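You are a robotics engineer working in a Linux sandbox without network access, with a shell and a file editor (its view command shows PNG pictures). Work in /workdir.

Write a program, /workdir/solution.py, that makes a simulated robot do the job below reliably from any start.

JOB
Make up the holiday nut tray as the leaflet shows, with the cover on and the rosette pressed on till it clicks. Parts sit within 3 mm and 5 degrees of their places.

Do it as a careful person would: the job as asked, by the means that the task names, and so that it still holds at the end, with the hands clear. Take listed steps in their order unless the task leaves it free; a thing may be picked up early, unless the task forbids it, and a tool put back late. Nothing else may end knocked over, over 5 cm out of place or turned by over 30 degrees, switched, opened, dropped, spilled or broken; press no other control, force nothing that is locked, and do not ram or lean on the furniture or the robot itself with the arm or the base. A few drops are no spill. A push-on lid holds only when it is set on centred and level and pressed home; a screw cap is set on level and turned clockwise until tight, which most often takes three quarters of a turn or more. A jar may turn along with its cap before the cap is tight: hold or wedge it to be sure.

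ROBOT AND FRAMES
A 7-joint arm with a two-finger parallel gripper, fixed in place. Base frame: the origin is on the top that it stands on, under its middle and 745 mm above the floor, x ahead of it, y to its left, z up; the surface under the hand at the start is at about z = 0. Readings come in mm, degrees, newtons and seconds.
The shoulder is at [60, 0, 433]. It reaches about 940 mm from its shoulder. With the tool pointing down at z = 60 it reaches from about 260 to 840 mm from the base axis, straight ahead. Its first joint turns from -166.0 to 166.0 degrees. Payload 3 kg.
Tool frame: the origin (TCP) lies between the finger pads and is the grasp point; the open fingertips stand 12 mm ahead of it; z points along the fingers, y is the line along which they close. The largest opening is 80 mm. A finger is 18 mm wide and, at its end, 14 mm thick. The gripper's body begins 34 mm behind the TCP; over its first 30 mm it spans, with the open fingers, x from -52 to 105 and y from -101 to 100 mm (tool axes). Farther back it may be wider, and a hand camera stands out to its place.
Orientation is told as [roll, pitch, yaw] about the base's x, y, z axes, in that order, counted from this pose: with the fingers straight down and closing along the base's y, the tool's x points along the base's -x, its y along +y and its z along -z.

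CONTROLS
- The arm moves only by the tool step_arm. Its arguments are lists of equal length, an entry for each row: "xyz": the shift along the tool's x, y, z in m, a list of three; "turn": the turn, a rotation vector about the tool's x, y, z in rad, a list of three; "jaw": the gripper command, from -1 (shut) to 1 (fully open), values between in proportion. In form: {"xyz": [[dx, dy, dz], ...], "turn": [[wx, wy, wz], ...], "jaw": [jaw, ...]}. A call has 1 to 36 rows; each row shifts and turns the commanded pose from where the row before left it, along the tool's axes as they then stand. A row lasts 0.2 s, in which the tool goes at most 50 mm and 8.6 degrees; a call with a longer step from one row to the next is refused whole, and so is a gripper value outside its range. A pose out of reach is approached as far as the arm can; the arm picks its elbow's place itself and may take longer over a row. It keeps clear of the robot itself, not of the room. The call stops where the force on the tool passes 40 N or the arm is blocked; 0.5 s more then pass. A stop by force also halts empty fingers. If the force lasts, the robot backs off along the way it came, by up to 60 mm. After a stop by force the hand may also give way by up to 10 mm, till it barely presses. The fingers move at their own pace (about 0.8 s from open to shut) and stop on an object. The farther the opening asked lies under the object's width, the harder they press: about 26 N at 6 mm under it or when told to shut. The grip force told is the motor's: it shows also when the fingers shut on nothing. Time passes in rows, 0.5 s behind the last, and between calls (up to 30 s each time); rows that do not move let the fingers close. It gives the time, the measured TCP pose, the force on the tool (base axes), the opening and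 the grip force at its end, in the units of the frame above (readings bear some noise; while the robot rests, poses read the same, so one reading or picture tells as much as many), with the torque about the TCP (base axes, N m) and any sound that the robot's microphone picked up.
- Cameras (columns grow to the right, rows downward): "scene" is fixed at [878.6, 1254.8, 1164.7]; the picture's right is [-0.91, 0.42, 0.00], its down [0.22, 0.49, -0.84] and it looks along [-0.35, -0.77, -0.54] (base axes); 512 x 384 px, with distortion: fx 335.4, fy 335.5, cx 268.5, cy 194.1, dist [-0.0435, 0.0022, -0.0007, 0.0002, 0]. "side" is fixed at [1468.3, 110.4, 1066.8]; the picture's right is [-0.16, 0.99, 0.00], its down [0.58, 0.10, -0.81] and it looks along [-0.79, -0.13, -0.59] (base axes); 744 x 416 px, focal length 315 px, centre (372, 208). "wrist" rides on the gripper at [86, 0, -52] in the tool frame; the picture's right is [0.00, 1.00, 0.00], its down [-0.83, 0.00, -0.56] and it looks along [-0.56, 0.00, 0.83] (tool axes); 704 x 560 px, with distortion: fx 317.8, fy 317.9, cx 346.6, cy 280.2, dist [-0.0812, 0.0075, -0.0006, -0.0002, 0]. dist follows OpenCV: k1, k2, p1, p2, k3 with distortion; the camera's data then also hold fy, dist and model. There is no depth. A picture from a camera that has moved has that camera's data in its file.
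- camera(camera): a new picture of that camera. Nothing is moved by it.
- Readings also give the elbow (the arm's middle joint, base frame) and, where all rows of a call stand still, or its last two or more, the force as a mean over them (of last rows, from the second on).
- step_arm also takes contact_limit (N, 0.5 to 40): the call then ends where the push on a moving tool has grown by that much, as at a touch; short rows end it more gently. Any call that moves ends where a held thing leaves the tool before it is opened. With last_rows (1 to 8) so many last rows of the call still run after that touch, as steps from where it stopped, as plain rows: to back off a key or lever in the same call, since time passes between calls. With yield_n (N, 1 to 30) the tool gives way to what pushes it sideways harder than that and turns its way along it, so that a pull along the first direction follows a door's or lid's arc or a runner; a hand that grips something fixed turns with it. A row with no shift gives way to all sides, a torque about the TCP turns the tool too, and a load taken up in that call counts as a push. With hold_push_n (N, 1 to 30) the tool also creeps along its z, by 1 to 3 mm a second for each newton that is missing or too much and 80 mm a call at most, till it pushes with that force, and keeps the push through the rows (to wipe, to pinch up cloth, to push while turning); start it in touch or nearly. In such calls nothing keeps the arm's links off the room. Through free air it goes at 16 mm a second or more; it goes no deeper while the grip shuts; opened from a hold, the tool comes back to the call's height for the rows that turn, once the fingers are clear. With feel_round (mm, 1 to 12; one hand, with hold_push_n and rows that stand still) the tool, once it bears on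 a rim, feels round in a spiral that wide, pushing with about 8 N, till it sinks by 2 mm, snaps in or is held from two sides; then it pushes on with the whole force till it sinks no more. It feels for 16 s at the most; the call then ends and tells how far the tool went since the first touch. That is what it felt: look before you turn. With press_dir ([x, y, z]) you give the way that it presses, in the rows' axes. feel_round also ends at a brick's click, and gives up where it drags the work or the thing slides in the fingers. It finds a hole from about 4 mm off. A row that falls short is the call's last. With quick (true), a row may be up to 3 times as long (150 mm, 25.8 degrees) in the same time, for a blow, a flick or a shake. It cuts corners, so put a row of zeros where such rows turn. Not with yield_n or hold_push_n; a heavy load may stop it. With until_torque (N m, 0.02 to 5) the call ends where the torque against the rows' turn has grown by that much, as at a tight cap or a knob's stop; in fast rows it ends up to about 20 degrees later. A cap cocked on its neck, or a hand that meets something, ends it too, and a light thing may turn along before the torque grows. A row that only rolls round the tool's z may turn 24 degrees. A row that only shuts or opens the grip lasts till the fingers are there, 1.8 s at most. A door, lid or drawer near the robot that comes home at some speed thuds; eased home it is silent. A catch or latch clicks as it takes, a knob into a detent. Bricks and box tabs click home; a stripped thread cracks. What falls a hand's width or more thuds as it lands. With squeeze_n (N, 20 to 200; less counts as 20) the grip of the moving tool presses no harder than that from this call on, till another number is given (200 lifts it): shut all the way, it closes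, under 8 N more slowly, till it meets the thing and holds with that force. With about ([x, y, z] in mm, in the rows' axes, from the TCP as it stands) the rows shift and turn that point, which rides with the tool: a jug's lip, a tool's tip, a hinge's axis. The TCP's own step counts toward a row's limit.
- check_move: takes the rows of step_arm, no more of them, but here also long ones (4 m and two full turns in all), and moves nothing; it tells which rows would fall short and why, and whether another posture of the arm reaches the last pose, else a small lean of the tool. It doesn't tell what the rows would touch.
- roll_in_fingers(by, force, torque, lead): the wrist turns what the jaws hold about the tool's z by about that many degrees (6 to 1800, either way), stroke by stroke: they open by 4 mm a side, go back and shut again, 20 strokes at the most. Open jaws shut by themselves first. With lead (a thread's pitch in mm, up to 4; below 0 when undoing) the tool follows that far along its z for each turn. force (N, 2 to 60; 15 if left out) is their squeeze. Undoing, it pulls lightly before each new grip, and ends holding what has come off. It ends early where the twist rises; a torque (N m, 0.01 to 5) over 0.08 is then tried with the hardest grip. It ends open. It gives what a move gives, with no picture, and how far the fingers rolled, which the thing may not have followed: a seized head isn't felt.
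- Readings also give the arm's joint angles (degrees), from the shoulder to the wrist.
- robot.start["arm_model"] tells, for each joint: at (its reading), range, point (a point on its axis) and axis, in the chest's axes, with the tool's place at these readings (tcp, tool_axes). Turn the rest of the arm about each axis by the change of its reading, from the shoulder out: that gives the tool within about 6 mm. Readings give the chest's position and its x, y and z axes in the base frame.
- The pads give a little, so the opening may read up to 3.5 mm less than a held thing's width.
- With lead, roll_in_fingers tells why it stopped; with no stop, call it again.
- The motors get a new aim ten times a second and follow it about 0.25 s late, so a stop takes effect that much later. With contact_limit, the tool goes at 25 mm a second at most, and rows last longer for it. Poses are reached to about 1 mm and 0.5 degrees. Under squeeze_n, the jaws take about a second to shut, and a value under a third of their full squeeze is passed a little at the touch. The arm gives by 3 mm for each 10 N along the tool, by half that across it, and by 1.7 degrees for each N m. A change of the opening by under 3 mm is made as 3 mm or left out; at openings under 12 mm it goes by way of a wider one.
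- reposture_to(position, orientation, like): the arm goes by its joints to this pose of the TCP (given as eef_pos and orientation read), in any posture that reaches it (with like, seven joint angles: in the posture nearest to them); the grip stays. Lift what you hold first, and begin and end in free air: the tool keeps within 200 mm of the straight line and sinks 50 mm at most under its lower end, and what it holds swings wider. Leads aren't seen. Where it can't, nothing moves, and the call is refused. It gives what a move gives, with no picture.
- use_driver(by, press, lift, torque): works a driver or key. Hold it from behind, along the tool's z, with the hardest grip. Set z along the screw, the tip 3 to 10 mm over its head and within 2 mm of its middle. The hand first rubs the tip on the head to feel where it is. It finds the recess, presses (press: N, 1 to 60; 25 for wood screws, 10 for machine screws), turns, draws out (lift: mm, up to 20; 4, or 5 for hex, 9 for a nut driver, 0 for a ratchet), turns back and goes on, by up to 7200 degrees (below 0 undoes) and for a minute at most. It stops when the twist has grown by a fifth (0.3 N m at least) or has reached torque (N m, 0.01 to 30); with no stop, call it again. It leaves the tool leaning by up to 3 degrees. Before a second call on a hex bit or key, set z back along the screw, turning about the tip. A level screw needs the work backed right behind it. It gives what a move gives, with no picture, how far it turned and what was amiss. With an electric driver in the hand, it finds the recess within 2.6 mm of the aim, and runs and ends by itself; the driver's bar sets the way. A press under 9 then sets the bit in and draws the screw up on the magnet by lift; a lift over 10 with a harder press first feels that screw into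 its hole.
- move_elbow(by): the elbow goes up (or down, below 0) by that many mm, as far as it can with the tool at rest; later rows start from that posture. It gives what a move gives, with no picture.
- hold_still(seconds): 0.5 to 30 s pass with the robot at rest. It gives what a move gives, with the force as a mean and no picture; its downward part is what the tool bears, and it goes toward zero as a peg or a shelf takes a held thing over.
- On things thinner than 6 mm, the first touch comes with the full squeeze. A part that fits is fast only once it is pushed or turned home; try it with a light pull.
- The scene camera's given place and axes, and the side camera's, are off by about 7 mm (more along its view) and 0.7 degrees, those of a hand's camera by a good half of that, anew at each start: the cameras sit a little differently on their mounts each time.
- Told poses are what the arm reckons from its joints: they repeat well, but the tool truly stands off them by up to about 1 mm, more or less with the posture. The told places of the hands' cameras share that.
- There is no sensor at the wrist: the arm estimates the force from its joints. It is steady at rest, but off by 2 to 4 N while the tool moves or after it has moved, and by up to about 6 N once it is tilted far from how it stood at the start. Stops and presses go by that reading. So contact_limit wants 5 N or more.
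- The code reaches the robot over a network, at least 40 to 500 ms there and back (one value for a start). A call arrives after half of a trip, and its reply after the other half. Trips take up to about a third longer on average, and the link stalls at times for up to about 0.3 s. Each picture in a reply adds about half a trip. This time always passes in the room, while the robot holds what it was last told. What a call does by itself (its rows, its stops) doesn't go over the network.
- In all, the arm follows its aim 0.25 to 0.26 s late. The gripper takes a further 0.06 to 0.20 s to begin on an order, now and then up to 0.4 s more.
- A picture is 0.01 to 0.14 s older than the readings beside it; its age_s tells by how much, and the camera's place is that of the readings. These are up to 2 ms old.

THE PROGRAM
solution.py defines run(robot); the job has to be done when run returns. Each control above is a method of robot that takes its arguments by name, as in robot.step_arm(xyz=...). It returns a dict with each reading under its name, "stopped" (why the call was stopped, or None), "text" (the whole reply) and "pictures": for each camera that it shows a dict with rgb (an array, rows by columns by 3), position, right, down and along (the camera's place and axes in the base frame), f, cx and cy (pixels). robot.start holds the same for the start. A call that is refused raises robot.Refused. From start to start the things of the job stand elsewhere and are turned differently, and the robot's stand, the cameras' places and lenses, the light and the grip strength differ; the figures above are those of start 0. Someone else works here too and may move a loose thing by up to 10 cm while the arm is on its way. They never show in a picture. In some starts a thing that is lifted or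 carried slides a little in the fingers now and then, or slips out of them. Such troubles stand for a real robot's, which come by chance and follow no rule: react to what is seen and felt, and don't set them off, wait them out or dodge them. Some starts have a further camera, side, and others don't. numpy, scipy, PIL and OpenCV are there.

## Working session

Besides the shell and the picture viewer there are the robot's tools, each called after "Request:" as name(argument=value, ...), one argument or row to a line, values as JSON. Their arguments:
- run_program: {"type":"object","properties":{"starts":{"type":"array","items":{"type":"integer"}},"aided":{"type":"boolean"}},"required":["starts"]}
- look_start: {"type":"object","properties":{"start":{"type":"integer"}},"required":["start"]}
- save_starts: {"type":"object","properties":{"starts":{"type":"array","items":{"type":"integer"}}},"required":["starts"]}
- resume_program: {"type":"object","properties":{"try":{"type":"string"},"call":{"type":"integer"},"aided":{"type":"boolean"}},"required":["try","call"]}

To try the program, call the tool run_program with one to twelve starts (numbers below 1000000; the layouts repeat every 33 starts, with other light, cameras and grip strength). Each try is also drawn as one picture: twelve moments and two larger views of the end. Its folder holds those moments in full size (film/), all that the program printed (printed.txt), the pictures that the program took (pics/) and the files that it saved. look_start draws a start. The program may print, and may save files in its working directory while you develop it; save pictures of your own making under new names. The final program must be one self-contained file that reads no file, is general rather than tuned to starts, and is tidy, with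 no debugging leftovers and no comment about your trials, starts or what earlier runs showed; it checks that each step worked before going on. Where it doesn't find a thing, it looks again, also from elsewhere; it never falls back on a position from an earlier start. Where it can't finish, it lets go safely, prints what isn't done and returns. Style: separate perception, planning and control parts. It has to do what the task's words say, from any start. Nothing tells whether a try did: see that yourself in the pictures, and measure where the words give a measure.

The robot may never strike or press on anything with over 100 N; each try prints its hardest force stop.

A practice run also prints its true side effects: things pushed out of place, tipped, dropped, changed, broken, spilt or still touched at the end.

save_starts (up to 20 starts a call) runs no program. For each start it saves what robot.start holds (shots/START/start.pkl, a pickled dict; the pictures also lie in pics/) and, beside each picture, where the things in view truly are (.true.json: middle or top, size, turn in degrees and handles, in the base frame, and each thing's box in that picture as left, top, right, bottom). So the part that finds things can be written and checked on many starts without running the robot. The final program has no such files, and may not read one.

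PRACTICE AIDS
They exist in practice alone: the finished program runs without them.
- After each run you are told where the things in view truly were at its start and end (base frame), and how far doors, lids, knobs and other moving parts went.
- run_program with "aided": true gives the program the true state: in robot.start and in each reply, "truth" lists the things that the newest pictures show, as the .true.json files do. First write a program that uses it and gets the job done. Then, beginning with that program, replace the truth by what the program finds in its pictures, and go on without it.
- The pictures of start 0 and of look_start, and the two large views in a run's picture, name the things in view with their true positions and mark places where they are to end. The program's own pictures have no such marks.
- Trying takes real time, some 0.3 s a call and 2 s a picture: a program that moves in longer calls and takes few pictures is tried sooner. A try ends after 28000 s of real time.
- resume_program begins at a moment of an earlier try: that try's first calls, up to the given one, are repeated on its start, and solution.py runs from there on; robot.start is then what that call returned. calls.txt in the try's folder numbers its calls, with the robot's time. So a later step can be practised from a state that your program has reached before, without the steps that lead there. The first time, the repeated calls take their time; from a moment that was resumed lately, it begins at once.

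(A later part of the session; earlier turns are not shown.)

```bash
cd /workdir; wc -l src/*.py; cat src/00_head.py; cat src/50_job.py
```

```text
   295 src/00_head.py
   322 src/10_vision.py
   321 src/20_detect.py
   192 src/25_eyes.py
   436 src/30_planning.py
   101 src/40_control.py
   552 src/50_job.py
  2219 total
"""Makes up the holiday nut tray as its leaflet shows.

The file has five parts: the parts' shapes, perception (wrist camera), planning,
control, and the job's steps. Lengths are in mm and angles in degrees. A pose is
a 4x4 matrix; a part's own frame has its origin in the middle of its foot and z up.
"""
import collections
import contextlib
import functools
import itertools

import cv2
import numpy as np
from scipy import ndimage
from scipy.spatial.transform import Rotation

# =============================================================================
# The parts and the robot
# =============================================================================

# The leaflet's three rows of cups, which run along the long dividers.
CUP_ROWS = (("red", "blue", "green"), ("white", "purple", "white"), ("green", "blue", "red"))

TRAY_SLAB = (111.0, 100.5)          # half sizes of the marble slab
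TRAY_OUTSIDE = (104.7, 94.1)        # and of the wooden frame on it
TRAY_INSIDE = (95.8, 85.3)
TRAY_FLOOR, TRAY_TOP = 14.0, 36.0
CELL = (64.0, 57.0)

DIVIDER_LENGTH = {"long": 198.2, "short": 177.5}
DIVIDER_HEIGHT, DIVIDER_THICKNESS = 22.0, 3.0
BOARD_TOP = 8.0

CUP_RADIUS, CUP_HEIGHT, CUP_MOUTH = 23.7, 38.0, 20.3
CUP_PROFILE = ((19.4, 0), (21.8, 11), (23.2, 22), (CUP_RADIUS, CUP_HEIGHT))    # radius, height
COVER_HALF, COVER_HEIGHT = (108.3, 97.8), 44.3
KNOB_RADIUS, KNOB_TOP, PEG_RADIUS, PEG_TOP = 8.7, 60.0, 3.5, 67.0
ROSETTE_RADIUS, ROSETTE_HEIGHT = 21.0, 22.0
ROSETTE_PROFILE = ((20.4, 10), (20.4, 12.2), (13.8, 17), (8, 20.5), (3, ROSETTE_HEIGHT))     # its head
LEAFLET_SIZE, LEAFLET_LEAN = (420.0, 305.0), 30.0

SHOULDER = np.array([60.0, 0.0, 433.0])
BASE_PLATE = ((-215.0, 148.0), (-132.0, 202.0), (69.0, 101.0))
FULL_OPENING = 80.0
FINGERTIP = 12.0                    # how far the fingertips stand ahead of the TCP
UP = np.array([0.0, 0.0, 1.0])
HAND_DOWN = np.diag([-1.0, 1.0, -1.0, 1.0])


def name(thing):
    return f"{thing.variety} {thing.kind}".strip()


class Part:
    """A thing of the job: its kind, its variety (colour or length) and its pose."""

    def __init__(self, kind, variety, pose):
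        self.kind, self.variety, self.pose = kind, variety, pose
        self.placed = False

    def __str__(self):
        return name(self)

    @property
    def height(self):
        return {"tray": TRAY_TOP, "divider": DIVIDER_HEIGHT, "cup": CUP_HEIGHT,
                "cover": PEG_TOP, "rosette": ROSETTE_HEIGHT}[self.kind]

    @property
    def middle(self):
        return moved(self.pose, [0, 0, self.height / 2])

    @property
    def is_round(self):
        return self.kind in ("cup", "rosette")

    @property
    def has_fallen(self):
        return self.is_round and tilt(self.pose) > (25 if self.kind == "cup" else 10)


class Scene:
    """What is known of the table: the parts found so far and the leaflet's pose and width."""

    def __init__(self):
        self.parts, self.tray, self.leaflet = [], None, None
        self.free_spots = []            # level places from which a part has been taken

    def all(self, kind, variety):
        return [part for part in self.parts if (part.kind, part.variety) == (kind, variety)]

    def missing(self):
        """The sorts of parts that the leaflet calls for and that have not all been found."""
        wanted = collections.Counter((step.kind, step.variety) for step in leaflet_steps())
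        return [sort for sort, count in wanted.items() if len(self.all(*sort)) < count]

    def move(self, part, pose):
        """Gives a part a new pose. What has been placed goes along with the tray."""
        if part is self.tray:
            for other in self.parts:
                if other.placed:
                    other.pose = pose @ inverse(part.pose) @ other.pose
        part.pose = pose


def shift(x=0.0, y=0.0, z=0.0):
    pose = np.eye(4)
    pose[:3, 3] = x, y, z
    return pose


def turn(x=0.0, y=0.0, z=0.0):
    """The turn given by a rotation vector in degrees."""
    pose = np.eye(4)
    pose[:3, :3] = cv2.Rodrigues(np.radians([x, y, z]).astype(float))[0]
    return pose


def inverse(pose):
    back = np.eye(4)
    back[:3, :3] = pose[:3, :3].T
    back[:3, 3] = -pose[:3, :3].T @ pose[:3, 3]
    return back


def moved(pose, points):
    return np.asarray(points, float) @ pose[:3, :3].T + pose[:3, 3]


def turn_vector(pose):
    return Rotation.from_matrix(pose[:3, :3]).as_rotvec(degrees=True)


def heading(vector):
    return np.degrees(np.arctan2(vector[1], vector[0]))


def tilt(pose):
    return np.degrees(np.arccos(np.clip(pose[2, 2], -1, 1)))


def wrapped(angle, low=-180.0):
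    return (angle - low) % 360.0 + low


def length(vector):
    return np.linalg.norm(vector, axis=-1)


def unit(vector):
    return vector / np.maximum(length(vector), 1e-9)[..., None]


def levelled(pose, z=0.0):
    return shift(*pose[:2, 3], z) @ turn(z=heading(pose[:3, 0]))


def tool_pose(position, yaw, pitch=0.0, roll=0.0):
    """A positive pitch swings the fingers toward the camera's side and raises the camera."""
    return shift(*position) @ turn(z=yaw) @ turn(y=pitch) @ turn(x=roll) @ HAND_DOWN


def tool_angles(pose):
    """Yaw, pitch and roll of a tool pose."""
    return Rotation.from_matrix((pose @ HAND_DOWN)[:3, :3]).as_euler("ZYX", degrees=True)


def blend(start, goal, share):
    """The pose that lies this share of the straight way from start to goal."""
    pose = start @ turn(*(share * turn_vector(inverse(start) @ goal)))
    pose[:3, 3] = start[:3, 3] + share * (goal[:3, 3] - start[:3, 3])
    return pose


Step = collections.namedtuple("Step", "kind variety seat")


def leaflet_steps():
    """The parts in the leaflet's order, each with its pose in the tray's frame."""
    steps = [Step("divider", "long", shift(0, side * CELL[1] / 2, TRAY_FLOOR)) for side in (1, -1)]
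    steps += [Step("divider", "short", shift(side * CELL[0] / 2, 0, TRAY_FLOOR) @ turn(z=90))
              for side in (-1, 1)]
    steps += [Step("cup", colour, shift((column - 1) * CELL[0], (1 - row) * CELL[1], TRAY_FLOOR))
              for row, colours in enumerate(CUP_ROWS) for column, colour in enumerate(colours)]
    return steps + [Step("cover", "", shift(z=TRAY_FLOOR)),
                    Step("rosette", "", shift(z=TRAY_FLOOR + KNOB_TOP))]


def ring(radius, z, count):
    angle = np.arange(count) * 2 * np.pi / count
    return np.c_[radius * np.cos(angle), radius * np.sin(angle), np.full(count, float(z))]


def segment(start, end, spacing):
    start, end = np.asarray(start, float), np.asarray(end, float)
    return np.linspace(start, end, max(2, int(length(end - start) / spacing) + 1))


def corners(half, z):
    return [(half[0], half[1], z), (-half[0], half[1], z), (-half[0], -half[1], z),
            (half[0], -half[1], z)]


def rectangle(half, z, spacing):
    loop = corners(half, z)
    return np.vstack([segment(loop[i - 1], loop[i], spacing) for i in range(4)])


def box_corners(boxes):
    return np.array([corner for box in boxes for corner in itertools.product(*box)])


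def box_distance(boxes, points):
    """Each point's signed distance from the nearest of the boxes."""
    middles, halves = boxes.mean(axis=2), (boxes[..., 1] - boxes[..., 0]) / 2
    outside = [np.abs(points[:, i] - middles[:, [i]]) - halves[:, [i]] for i in range(3)]
    inside = np.minimum(functools.reduce(np.maximum, outside), 0)
    return (np.sqrt(sum(np.maximum(side, 0) ** 2 for side in outside)) + inside).min(axis=0)


@functools.lru_cache(16)
def hand_boxes(opening):
    """The gripper as boxes (x, y, z ranges in the tool frame), the fingers first."""
    gap = opening / 2
    boxes = []
    for near, far, x, z in ((0, 14, 9, (-8, FINGERTIP)), (3, 21, 10, (-20, -8)),
                            (8, 27, 11, (-34, -20))):
        boxes += [((-x, x), (gap + near, gap + far), z), ((-x, x), (-gap - far, -gap - near), z)]
    boxes += [((-22, 22), (-101, 101), (-50, -34)), ((-32, 32), (-101, 101), (-105, -50)),
              ((-52, -22), (-18, 18), (-90, -43)), ((68, 117), (-23, 23), (-90, -38)),
              ((30, 90), (-10, 10), (-120, -65)), ((-52, 52), (-52, 52), (-290, -105))]
    return np.array(boxes, float)


def base_blocks():
    """The robot's plate and its column, each as points on its surface."""
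    (x0, x1), (y0, y1), (z0, z1) = BASE_PLATE
    half, middle = np.array([x1 - x0, y1 - y0]) / 2, [(x0 + x1) / 2, (y0 + y1) / 2, 0]
    plate = [rectangle(half, z, 8) + middle for z in (z0, (z0 + z1) / 2, z1)]
    plate += [rectangle(half - inset, z1, 12) + middle for inset in range(15, 110, 15)]
    column = [ring(75, z, 36) + [SHOULDER[0], 0, 0] for z in np.arange(z1, SHOULDER[2], 25)]
    return np.vstack(plate), np.vstack(column)


BASE_BLOCKS = base_blocks()


def part_blocks(part):
    """What of a part is not transparent, as convex sets of points in its own frame."""
    if part.kind == "tray":
        loops = np.array([corners(half, z) for half in (TRAY_OUTSIDE, TRAY_INSIDE)
                          for z in (TRAY_FLOOR, TRAY_TOP)])
        return [np.vstack([loops[:, i - 1], loops[:, i]]) for i in range(4)]
    if part.kind == "divider":
        return [box_corners(part_boxes(part))]
    profile = {"cup": CUP_PROFILE, "rosette": ROSETTE_PROFILE,
               "cover": ((KNOB_RADIUS, COVER_HEIGHT), (KNOB_RADIUS, PEG_TOP))}[part.kind]
    return [np.vstack([ring(radius, z, 20) for radius, z in profile])]


def part_boxes(part):
    """A part that can be carried, as boxes in its own frame."""
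    if part.kind == "divider":
        half = DIVIDER_LENGTH[part.variety] / 2
        return np.array([((-half, half), (-1.5, 1.5), (0, DIVIDER_HEIGHT))])
    if part.kind == "cover":
        x, y = COVER_HALF
        return np.array([((-x, x), (-y, y), (0, COVER_HEIGHT))])
    radius = CUP_RADIUS if part.kind == "cup" else ROSETTE_RADIUS
    wide, narrow = 0.92 * radius, 0.5 * radius
    return np.array([((-wide, wide), (-narrow, narrow), (0, part.height)),
                     ((-narrow, narrow), (-wide, wide), (0, part.height))])


def part_points(part):
    """Points on the surfaces of a part that the hand could touch, in the base frame."""
    if part.kind == "cup":
        points = [ring(CUP_RADIUS, 38, 24), ring(CUP_RADIUS, 24, 24), ring(21, 11, 20),
                  ring(19, 0, 20), ring(11, 38, 6), ring(9, 0, 5)]
    elif part.kind == "rosette":
        points = [ring(radius, z, 16) for radius, z in ((8, 0), *ROSETTE_PROFILE)]
    elif part.kind == "divider":
        half = DIVIDER_LENGTH[part.variety] / 2
        points = [segment((-half, 0, z), (half, 0, z), 6) for z in (0, 11, DIVIDER_HEIGHT)]
    elif part.kind == "tray":
        points = [rectangle(TRAY_OUTSIDE, TRAY_TOP, 6), rectangle(TRAY_INSIDE, TRAY_TOP, 6),
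                  rectangle(TRAY_OUTSIDE, 24, 8), rectangle(TRAY_SLAB, TRAY_FLOOR, 8)]
        points += [rectangle(np.multiply(TRAY_INSIDE, share), TRAY_FLOOR, 12)
                   for share in np.linspace(0.1, 0.9, 7)]
    else:
        points = [rectangle(COVER_HALF, z, 8) for z in (0, 22, COVER_HEIGHT)]
        points += [rectangle(np.multiply(COVER_HALF, share), COVER_HEIGHT, 11)
                   for share in np.linspace(0.12, 0.89, 8)]
        points += [ring(KNOB_RADIUS, KNOB_TOP, 10), ring(PEG_RADIUS, PEG_TOP, 3)]
    return moved(part.pose, np.vstack(points))
# =============================================================================
# The job
# =============================================================================

ATTEMPTS = 14
CUP_TOLERANCE = 2.5                 # how far a cup may look to be off the middle of its cell
IN_ITS_CELL = 9.0                   # and how far when it still stands in the cell
SEAT_TOLERANCE = 5.0                # the other parts' seats guide them, so they are home or far off
SAFE_TIPS = 60.0                    # fingertips above this height pass over the small parts


class Setback(Exception):
    """Something did not work, and is to be tried again."""


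class Job:
    """Carries out the leaflet's steps and checks each of them."""

    def __init__(self, robot):
        self.arm, self.scene = Arm(robot), Scene()
        self.camera = Camera(robot.start["pictures"]["wrist"], self.arm.pose)
        self.eyes = Eyes(self.camera, self.scene)
        self.steps = leaflet_steps()
        self.fitted = {}                # the number of a step: the part that is in its seat
        self.held = self.hold = None    # the part in the hand, and its pose in the tool frame
        self.came_by = []               # the poses by which it was lifted
        self.taken = None               # the part that was taken for the present step
        self.dropped = False            # whether that one has yet to be looked for
        self.clicked = False            # whether the part that was seated last has clicked
        self.failed_grips = []

    # ---- moving ------------------------------------------------------------

    def move(self, poses, **options):
        """Follows the poses. False if the arm stopped short."""
        arrived = self.arm.follow(poses, **options)
        self.check_grip()
        return arrived

    def check_grip(self):
        """Notes where the held part is now; a setback if it is no longer in the fingers."""
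        part = self.held
        if part is not None:
            part.pose = self.arm.pose @ self.hold
            if self.arm.gap < HANDLING[part.kind].least or "left" in str(self.arm.state["stopped"]):
                self.held, self.dropped = None, True
                part.pose = levelled(part.pose, BOARD_TOP)
                raise Setback(f"the {part} slipped out of the fingers")

    def straight(self, goal, step=30.0, **options):
        return self.move(paced([self.arm.aim, goal], step), **options)

    def travel(self, goal):
        """Goes to a pose by a way that touches nothing. False if there is none."""
        obstacles, step = Obstacles(self.scene, [self.held]), 45 if self.held is None else 28
        found = ways(self.arm.aim, goal, obstacles, self.arm.opening, self.held, self.hold)
        for poses in itertools.islice(found, 3):
            if not self.arm.reaches(thinned(poses, 30)):
                continue
            if self.move(paced(poses, step) + [goal]):
                return True
            stopped = self.arm.state["stopped"]
            if not stopped:
                return length(self.arm.pose[:3, 3] - goal[:3, 3]) < 10
            reached = np.argmin([length(motion_of(inverse(self.arm.aim) @ pose)) for pose in poses])
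            went_back = self.move(paced([self.arm.aim, *poses[max(0, reached - 1)::-1]], step))
            if "blocked" not in stopped or not went_back:
                raise Setback(f"the arm was stopped: {stopped}")
        return False

    def rise(self):
        """Takes the hand, and what it holds, straight up out from among the parts."""
< truncated lines 377-545 >
...n.tool @ shift(z=-10)
        last_step = 1.2 if tips_height(plan.tool, plan.opening) < BOARD_TOP + 3 else 3
        self.move(paced([self.arm.aim, plan.tool @ shift(z=-0.8 * HANDLING[plan.part.kind].standoff), near], 25))
        if self.move(paced([self.arm.aim, close], 3) + paced([close, plan.tool], last_step), contact_limit=7):
            return 0.0
        short = length(self.arm.pose[:3, 3] - plan.tool[:3, 3])
        if short > (7 if plan.part.kind == "rosette" and not plan.aside else 3):
            self.failed_grips.append(plan.tool)
            self.straight(near, 15)
            raise Setback(f"the fingers met something on the way to the {plan.part}")
        self.straight(shift(z=0.7) @ self.arm.aim)
        return short

    def grip(self, plan):
        """Shuts the fingers on the plan's part and gives its pose in the tool frame."""
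        handling, hold = HANDLING[plan.part.kind], inverse(plan.grip)
        hold[[0, 2], 3] += (inverse(self.arm.pose) @ plan.tool)[[0, 2], 3]
        self.arm.set_opening(0, squeeze_n=handling.squeeze)
        if not handling.least < self.arm.gap < handling.release - 6:
            self.failed_grips.append(plan.tool)
            self.arm.set_opening(plan.opening)
            raise Setback(f"the fingers did not close on the {plan.part}")
        return hold

    def pick(self, step):
        """Takes a part for this step and lifts it. True if this grip is fit to seat it with."""
        plan = self.approach(step)
        part, short = plan.part, self.reach_in(plan)
        self.hold = self.grip(plan)
        if self.taken is None and part.kind != "rosette" and tilt(part.pose) < 3 and part.pose[2, 3] < 11:
            self.scene.free_spots.append(part.pose[:3, 3])
        self.held = self.taken = part
        way = lifting_way(part, self.arm.aim, self.hold, self.arm.gap, Obstacles(self.scene, [part]))
        self.came_by = [pose @ self.hold for pose in [self.arm.aim, *way]]
        for pose in way:
            if not self.straight(pose, 12):
                raise Setback(f"the {part} did not come up freely")
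        return not plan.aside and short < 3

    def stand_aside(self):
        """Lets the held part go on a free spot, from where it is taken again."""
        part = self.held
        options = landings(landing_poses(self.scene, part), part, self.arm.pose) if part.is_round else []
        for _, release in options[:4]:
            if self.travel(shift(z=55) @ release) and self.arm.reaches([release]):
                break
        else:
            return self.put_back()
        if self.straight(shift(z=10) @ release, 3, contact_limit=7):
            self.straight(shift(z=-2) @ release, 1.5, contact_limit=6)
        self.release(HANDLING[part.kind].openings[0])
        self.dropped = tilt(part.pose) > 25
        if not self.dropped:
            part.pose = levelled(part.pose, part_points(part)[:, 2].min())
        self.straight(self.arm.aim @ shift(z=-RETREAT), 12)
        self.rise()

    # ---- putting it in its seat --------------------------------------------

    def hover(self, step):
        """Brings the held part over its seat and gives the pose that it is to have there."""
        part = self.held
        base = self.scene.all("cover", "")[0] if step.kind == "rosette" else self.scene.tray
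        measured = False
        for _ in range(5):
            options = placings(part, inverse(self.hold), self.seat(step), Obstacles(self.scene, [part]))
            options.sort(key=lambda o: o[0] + 3 * swing(self.arm.aim, o[1] @ inverse(self.hold)))
            for _, target in options[:8]:
                over = target @ shift(z=HOVER[step.kind]) @ inverse(self.hold)
                change = inverse(self.arm.aim) @ over
                if measured and length(change[:3, 3]) < 12 and length(turn_vector(change)) < 12:
                    return target
                if self.travel(over):
                    break
            else:
                break
            view = self.look()
            self.measure_hold(view)
            if part.kind == "cover" and not self.eyes.track(base, [view]):
                self.put_back()
                self.locate(base, self.look())
                raise Setback("the tray had moved")
            measured = self.locate(base, view)
        raise Setback(f"the {part} could not be brought over its place")

    def measure_hold(self, view):
        part = self.held
        fit = self.eyes.in_hand(part, view)
        if fit.quality < 0.7 * GOOD_FIT[part.kind]:
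            print(f"The {part} does not show clearly in the fingers.")
        else:
            part.pose, self.hold = fit.pose, inverse(self.arm.pose) @ fit.pose

    def place(self, step, attempt):
        """Puts the held part into its seat and lets go."""
        part, snaps = self.held, self.arm.snaps
        target = self.hover(step)
        first, *middle, last = [target @ pose @ inverse(self.hold) for pose in entry_way(part, attempt)]
        self.straight(first, 12, contact_limit=8)
        self.arm.trim(first)
        if step.kind == "rosette":
            self.straight(middle[0], 1.5, contact_limit=6)
            if self.arm.snaps == snaps:
                self.arm.press(feel_round=5)
                self.check_grip()
        elif step.kind == "divider":
            if self.find_slots(*middle):
                self.straight(last, 1.3, contact_limit=9)
        elif self.straight(middle[0], 3, contact_limit=7):
            self.straight(last, 1.3, contact_limit=7)
        self.clicked = self.arm.snaps > snaps
        if (inverse(target) @ part.pose)[2, 3] > 4 and not self.clicked:
            if step.kind == "divider":
                self.square_up(target)
            raise Setback(f"the {part} caught on the way into its place")
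        self.release(HANDLING[step.kind].release)
        part.pose = target
        self.straight(self.arm.aim @ shift(z=-RETREAT), 12)

    def find_slots(self, dipped, slid, level, lowered):
        """Feels a divider's ends into their slots, one after the other. False if it was stopped."""
        if not self.move(wiggled(self.arm.aim, dipped, 0.33, 0.67), contact_limit=10):
            slid = shift(z=(self.arm.aim - dipped)[2, 3]) @ slid
        self.straight(slid, 2)
        return self.move(wiggled(slid, level, 0.02, 0.5) + paced([level, lowered], 3), contact_limit=12)

    def square_up(self, seat):
        """Presses the held divider on the tops of the tray's walls, which levels it in the fingers."""
        rest = seat @ shift(0, 10, TRAY_TOP - TRAY_FLOOR) @ inverse(self.hold)
        self.straight(shift(z=rest[2, 3] + 16 - self.arm.aim[2, 3]) @ self.arm.aim, 5)
        self.straight(shift(z=16) @ rest, 5)
        self.straight(shift(z=-8) @ rest, 1.3, contact_limit=7)
        self.arm.press()
        self.hold = inverse(self.arm.pose) @ levelled(self.arm.pose @ self.hold, TRAY_TOP)

    def press_home(self, rosette):
        """Presses on the top of a rosette that sits on its peg, unless it has clicked."""
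        if self.clicked:
            return
        top, snaps = moved(rosette.pose, (ROSETTE_HEIGHT + FINGERTIP) * UP), self.arm.snaps
        touch = tool_pose(top, tool_angles(self.arm.aim)[0])
        self.arm.opening = 0
        if self.travel(shift(z=25) @ touch):
            self.straight(shift(z=-4) @ touch, 1.5, contact_limit=6)
            self.arm.press()
            self.rise()
        if self.arm.snaps == snaps:
            raise Setback("the rosette is on its peg but has not clicked")

    def release(self, opening):
        self.held = None
        self.arm.set_opening(opening)

    def put_back(self):
        """Sets the held part down where it was taken from."""
        part, hold = self.held, self.hold
        way = [pose @ inverse(hold) for pose in reversed(self.came_by)]
        if self.travel(way[0]):
            self.move(paced([self.arm.aim, *way[1:], shift(z=-3) @ way[-1]], 3), contact_limit=7)
            part.pose = self.came_by[0]
        else:
            self.straight(shift(z=-part_points(part)[:, 2].min()) @ self.arm.aim, 3, contact_limit=7)
        self.release(HANDLING[part.kind].release)
        self.rise()

    def inspect(self, part, step):
        """Looks how far a part that was let go is off its seat; at a divider from the side."""
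        swivel = polar(self.arm.aim)[3]
        if part.kind == "divider":
            swivels = [swivel + side * angle for angle in (75, 105, 50)
                       for side in ((1, -1) if swivel < 60 else (-1, 1))]
        else:
            swivels = [swivel, swivel + (50 if swivel < 60 else -50), 150, 30]
        distance, pitch = 160 if part.is_round else 230, -4 if part.kind == "divider" else 8
        first, error = [], np.inf
        for other in swivels:
            views = self.look_at(part.middle, other, distance, pitch)
            if views and self.locate(self.scene.tray, views[0]):
                error = self.eyes.seat_error(part, self.seat(step), views + first if error < np.inf else views)
                if first or error < (IN_ITS_CELL if part.kind == "cup" else SEAT_TOLERANCE):
                    break
                first = views
        return error

    def nudge(self, cup, step):
        """Slides a cup that stands in its cell to the middle of it. False if there is no way to."""
        self.unwind()
        plan = self.direct_plan(step, [cup])
        if plan is None:
            return False
        self.arm.opening = plan.opening
        if not self.travel(plan.tool @ shift(z=-RETREAT)):
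            return False
        self.reach_in(plan)
        hold = self.grip(plan)
        goal = shift(*(self.seat(step) - self.arm.pose @ hold)[:2, 3], 0.4) @ self.arm.pose
        self.straight(goal, 1.5)
        self.arm.trim(goal)
        cup.pose = levelled(self.arm.pose @ hold, TRAY_FLOOR)
        self.release(HANDLING["cup"].release)
        self.straight(self.arm.aim @ shift(z=-RETREAT), 12)
        return True

    def settle(self, part, step):
        """Whether a part that was let go is in its seat. A cup that is a little off is put right."""
        error = self.inspect(part, step)
        if part.kind != "cup":
            return error < SEAT_TOLERANCE
        for wanted in (1.6, 1.9, 2.2):
            if wanted < error < IN_ITS_CELL and self.nudge(part, step):
                error = self.inspect(part, step)
        return error < CUP_TOLERANCE

    # ---- the whole job -----------------------------------------------------

    def make_room(self, farthest):
        """Draws the tray away from the robot's base, if it stands too close. True if it did."""
        tray = self.scene.tray
        for touch, pull in itertools.islice(towing_plans(self.scene, farthest), 6):
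            self.unwind()
            start, end = shift(*(-8 * unit(pull))) @ touch, shift(*pull) @ touch
            self.arm.opening = TOWING_OPENING
            if self.travel(start @ shift(z=-80)) and self.arm.reaches([start, end]):
                before = tray.middle
                if not self.locate(tray, self.look()) or length(tray.middle - before) > 4:
                    return self.make_room(farthest)
                if self.straight(start @ shift(z=-20), 8, contact_limit=7) \
                        and self.straight(start, 2.5, contact_limit=7):
                    self.straight(end, 1.5)
                    self.scene.move(tray, shift(*(self.arm.pose - touch)[:2, 3]) @ tray.pose)
                    self.straight(shift(*(-5 * unit(pull))) @ self.arm.aim, 5)
                self.rise()
                self.locate(tray, self.look())
                return True
        return False

    def recover(self, setback):
        print(f"Setback: {setback}.")
        with contextlib.suppress(Setback):
            self.rise()

    def persist(self, action, *arguments):
        """Does something, and does it again after a setback, three times at the most."""
        for _ in range(2):
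            try:
                return action(*arguments)
            except Setback as setback:
                self.recover(setback)
        return action(*arguments)

    def carry_out(self, number, in_tray=None):
        """Does a step of the leaflet. A part that is in the tray already is checked first."""
        step, tries, last_try = self.steps[number], 0, 1
        self.taken, self.failed_grips = in_tray, []
        for _ in range(ATTEMPTS):
            try:
                if in_tray is None:
                    if self.held is None:
                        last_try = tries + (HANDLING[step.kind].tries if self.pick(step) else 0)
                    if tries == last_try:
                        self.stand_aside()
                        continue
                    tries += 1
                    self.place(step, tries - 1)
                part, in_tray = self.taken, None
                part.placed = False
                if self.settle(part, step):
                    part.placed, self.fitted[number] = True, part
                    return
                print(f"The {part} does not sit right.")
            except Setback as setback:
                self.recover(setback)
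        raise Setback(f"the {name(step)} could not be put in its place")

    def shifted_cups(self):
        """Looks over the filled tray and gives the steps whose cups seem to have shifted."""
        tray = self.scene.tray
        views = self.look_at(tray.middle, 150, 220, 20) + self.look_at(tray.middle, 60, 220, 20)
        if not (views and self.locate(tray, views[-1])):
            return []
        return [number for number, part in self.fitted.items() if part.kind == "cup"
                and self.eyes.seat_error(part, self.seat(self.steps[number]), views) > CUP_TOLERANCE - 0.3]

    def do_all(self):
        self.persist(self.get_bearings)
        self.persist(self.make_room, 40)
        for number, step in enumerate(self.steps):
            for shifted in self.persist(self.shifted_cups) if step.kind == "cover" else []:
                self.carry_out(shifted, self.fitted.pop(shifted))
            self.carry_out(number)
        rosette = self.fitted.pop(number)
        self.persist(self.press_home, rosette)
        self.fitted[number] = rosette

    def withdraw(self):
        """Puts back what is still held and takes the hand clear."""
        with contextlib.suppress(Setback):
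            if self.held is not None:
                self.put_back()
        self.release(self.arm.opening or FULL_OPENING)
        self.straight(shift(z=max(0.0, 220 - self.arm.aim[2, 3])) @ self.arm.aim)


def run(robot):
    job = Job(robot)
    try:
        job.do_all()
    except (Setback, robot.Refused) as setback:
        print(f"Stopping: {setback}.")
    job.withdraw()
    left = [name(step) for number, step in enumerate(job.steps) if number not in job.fitted]
    print("Not done: " + ", ".join(left) + "." if left else "The tray is made up.")
```

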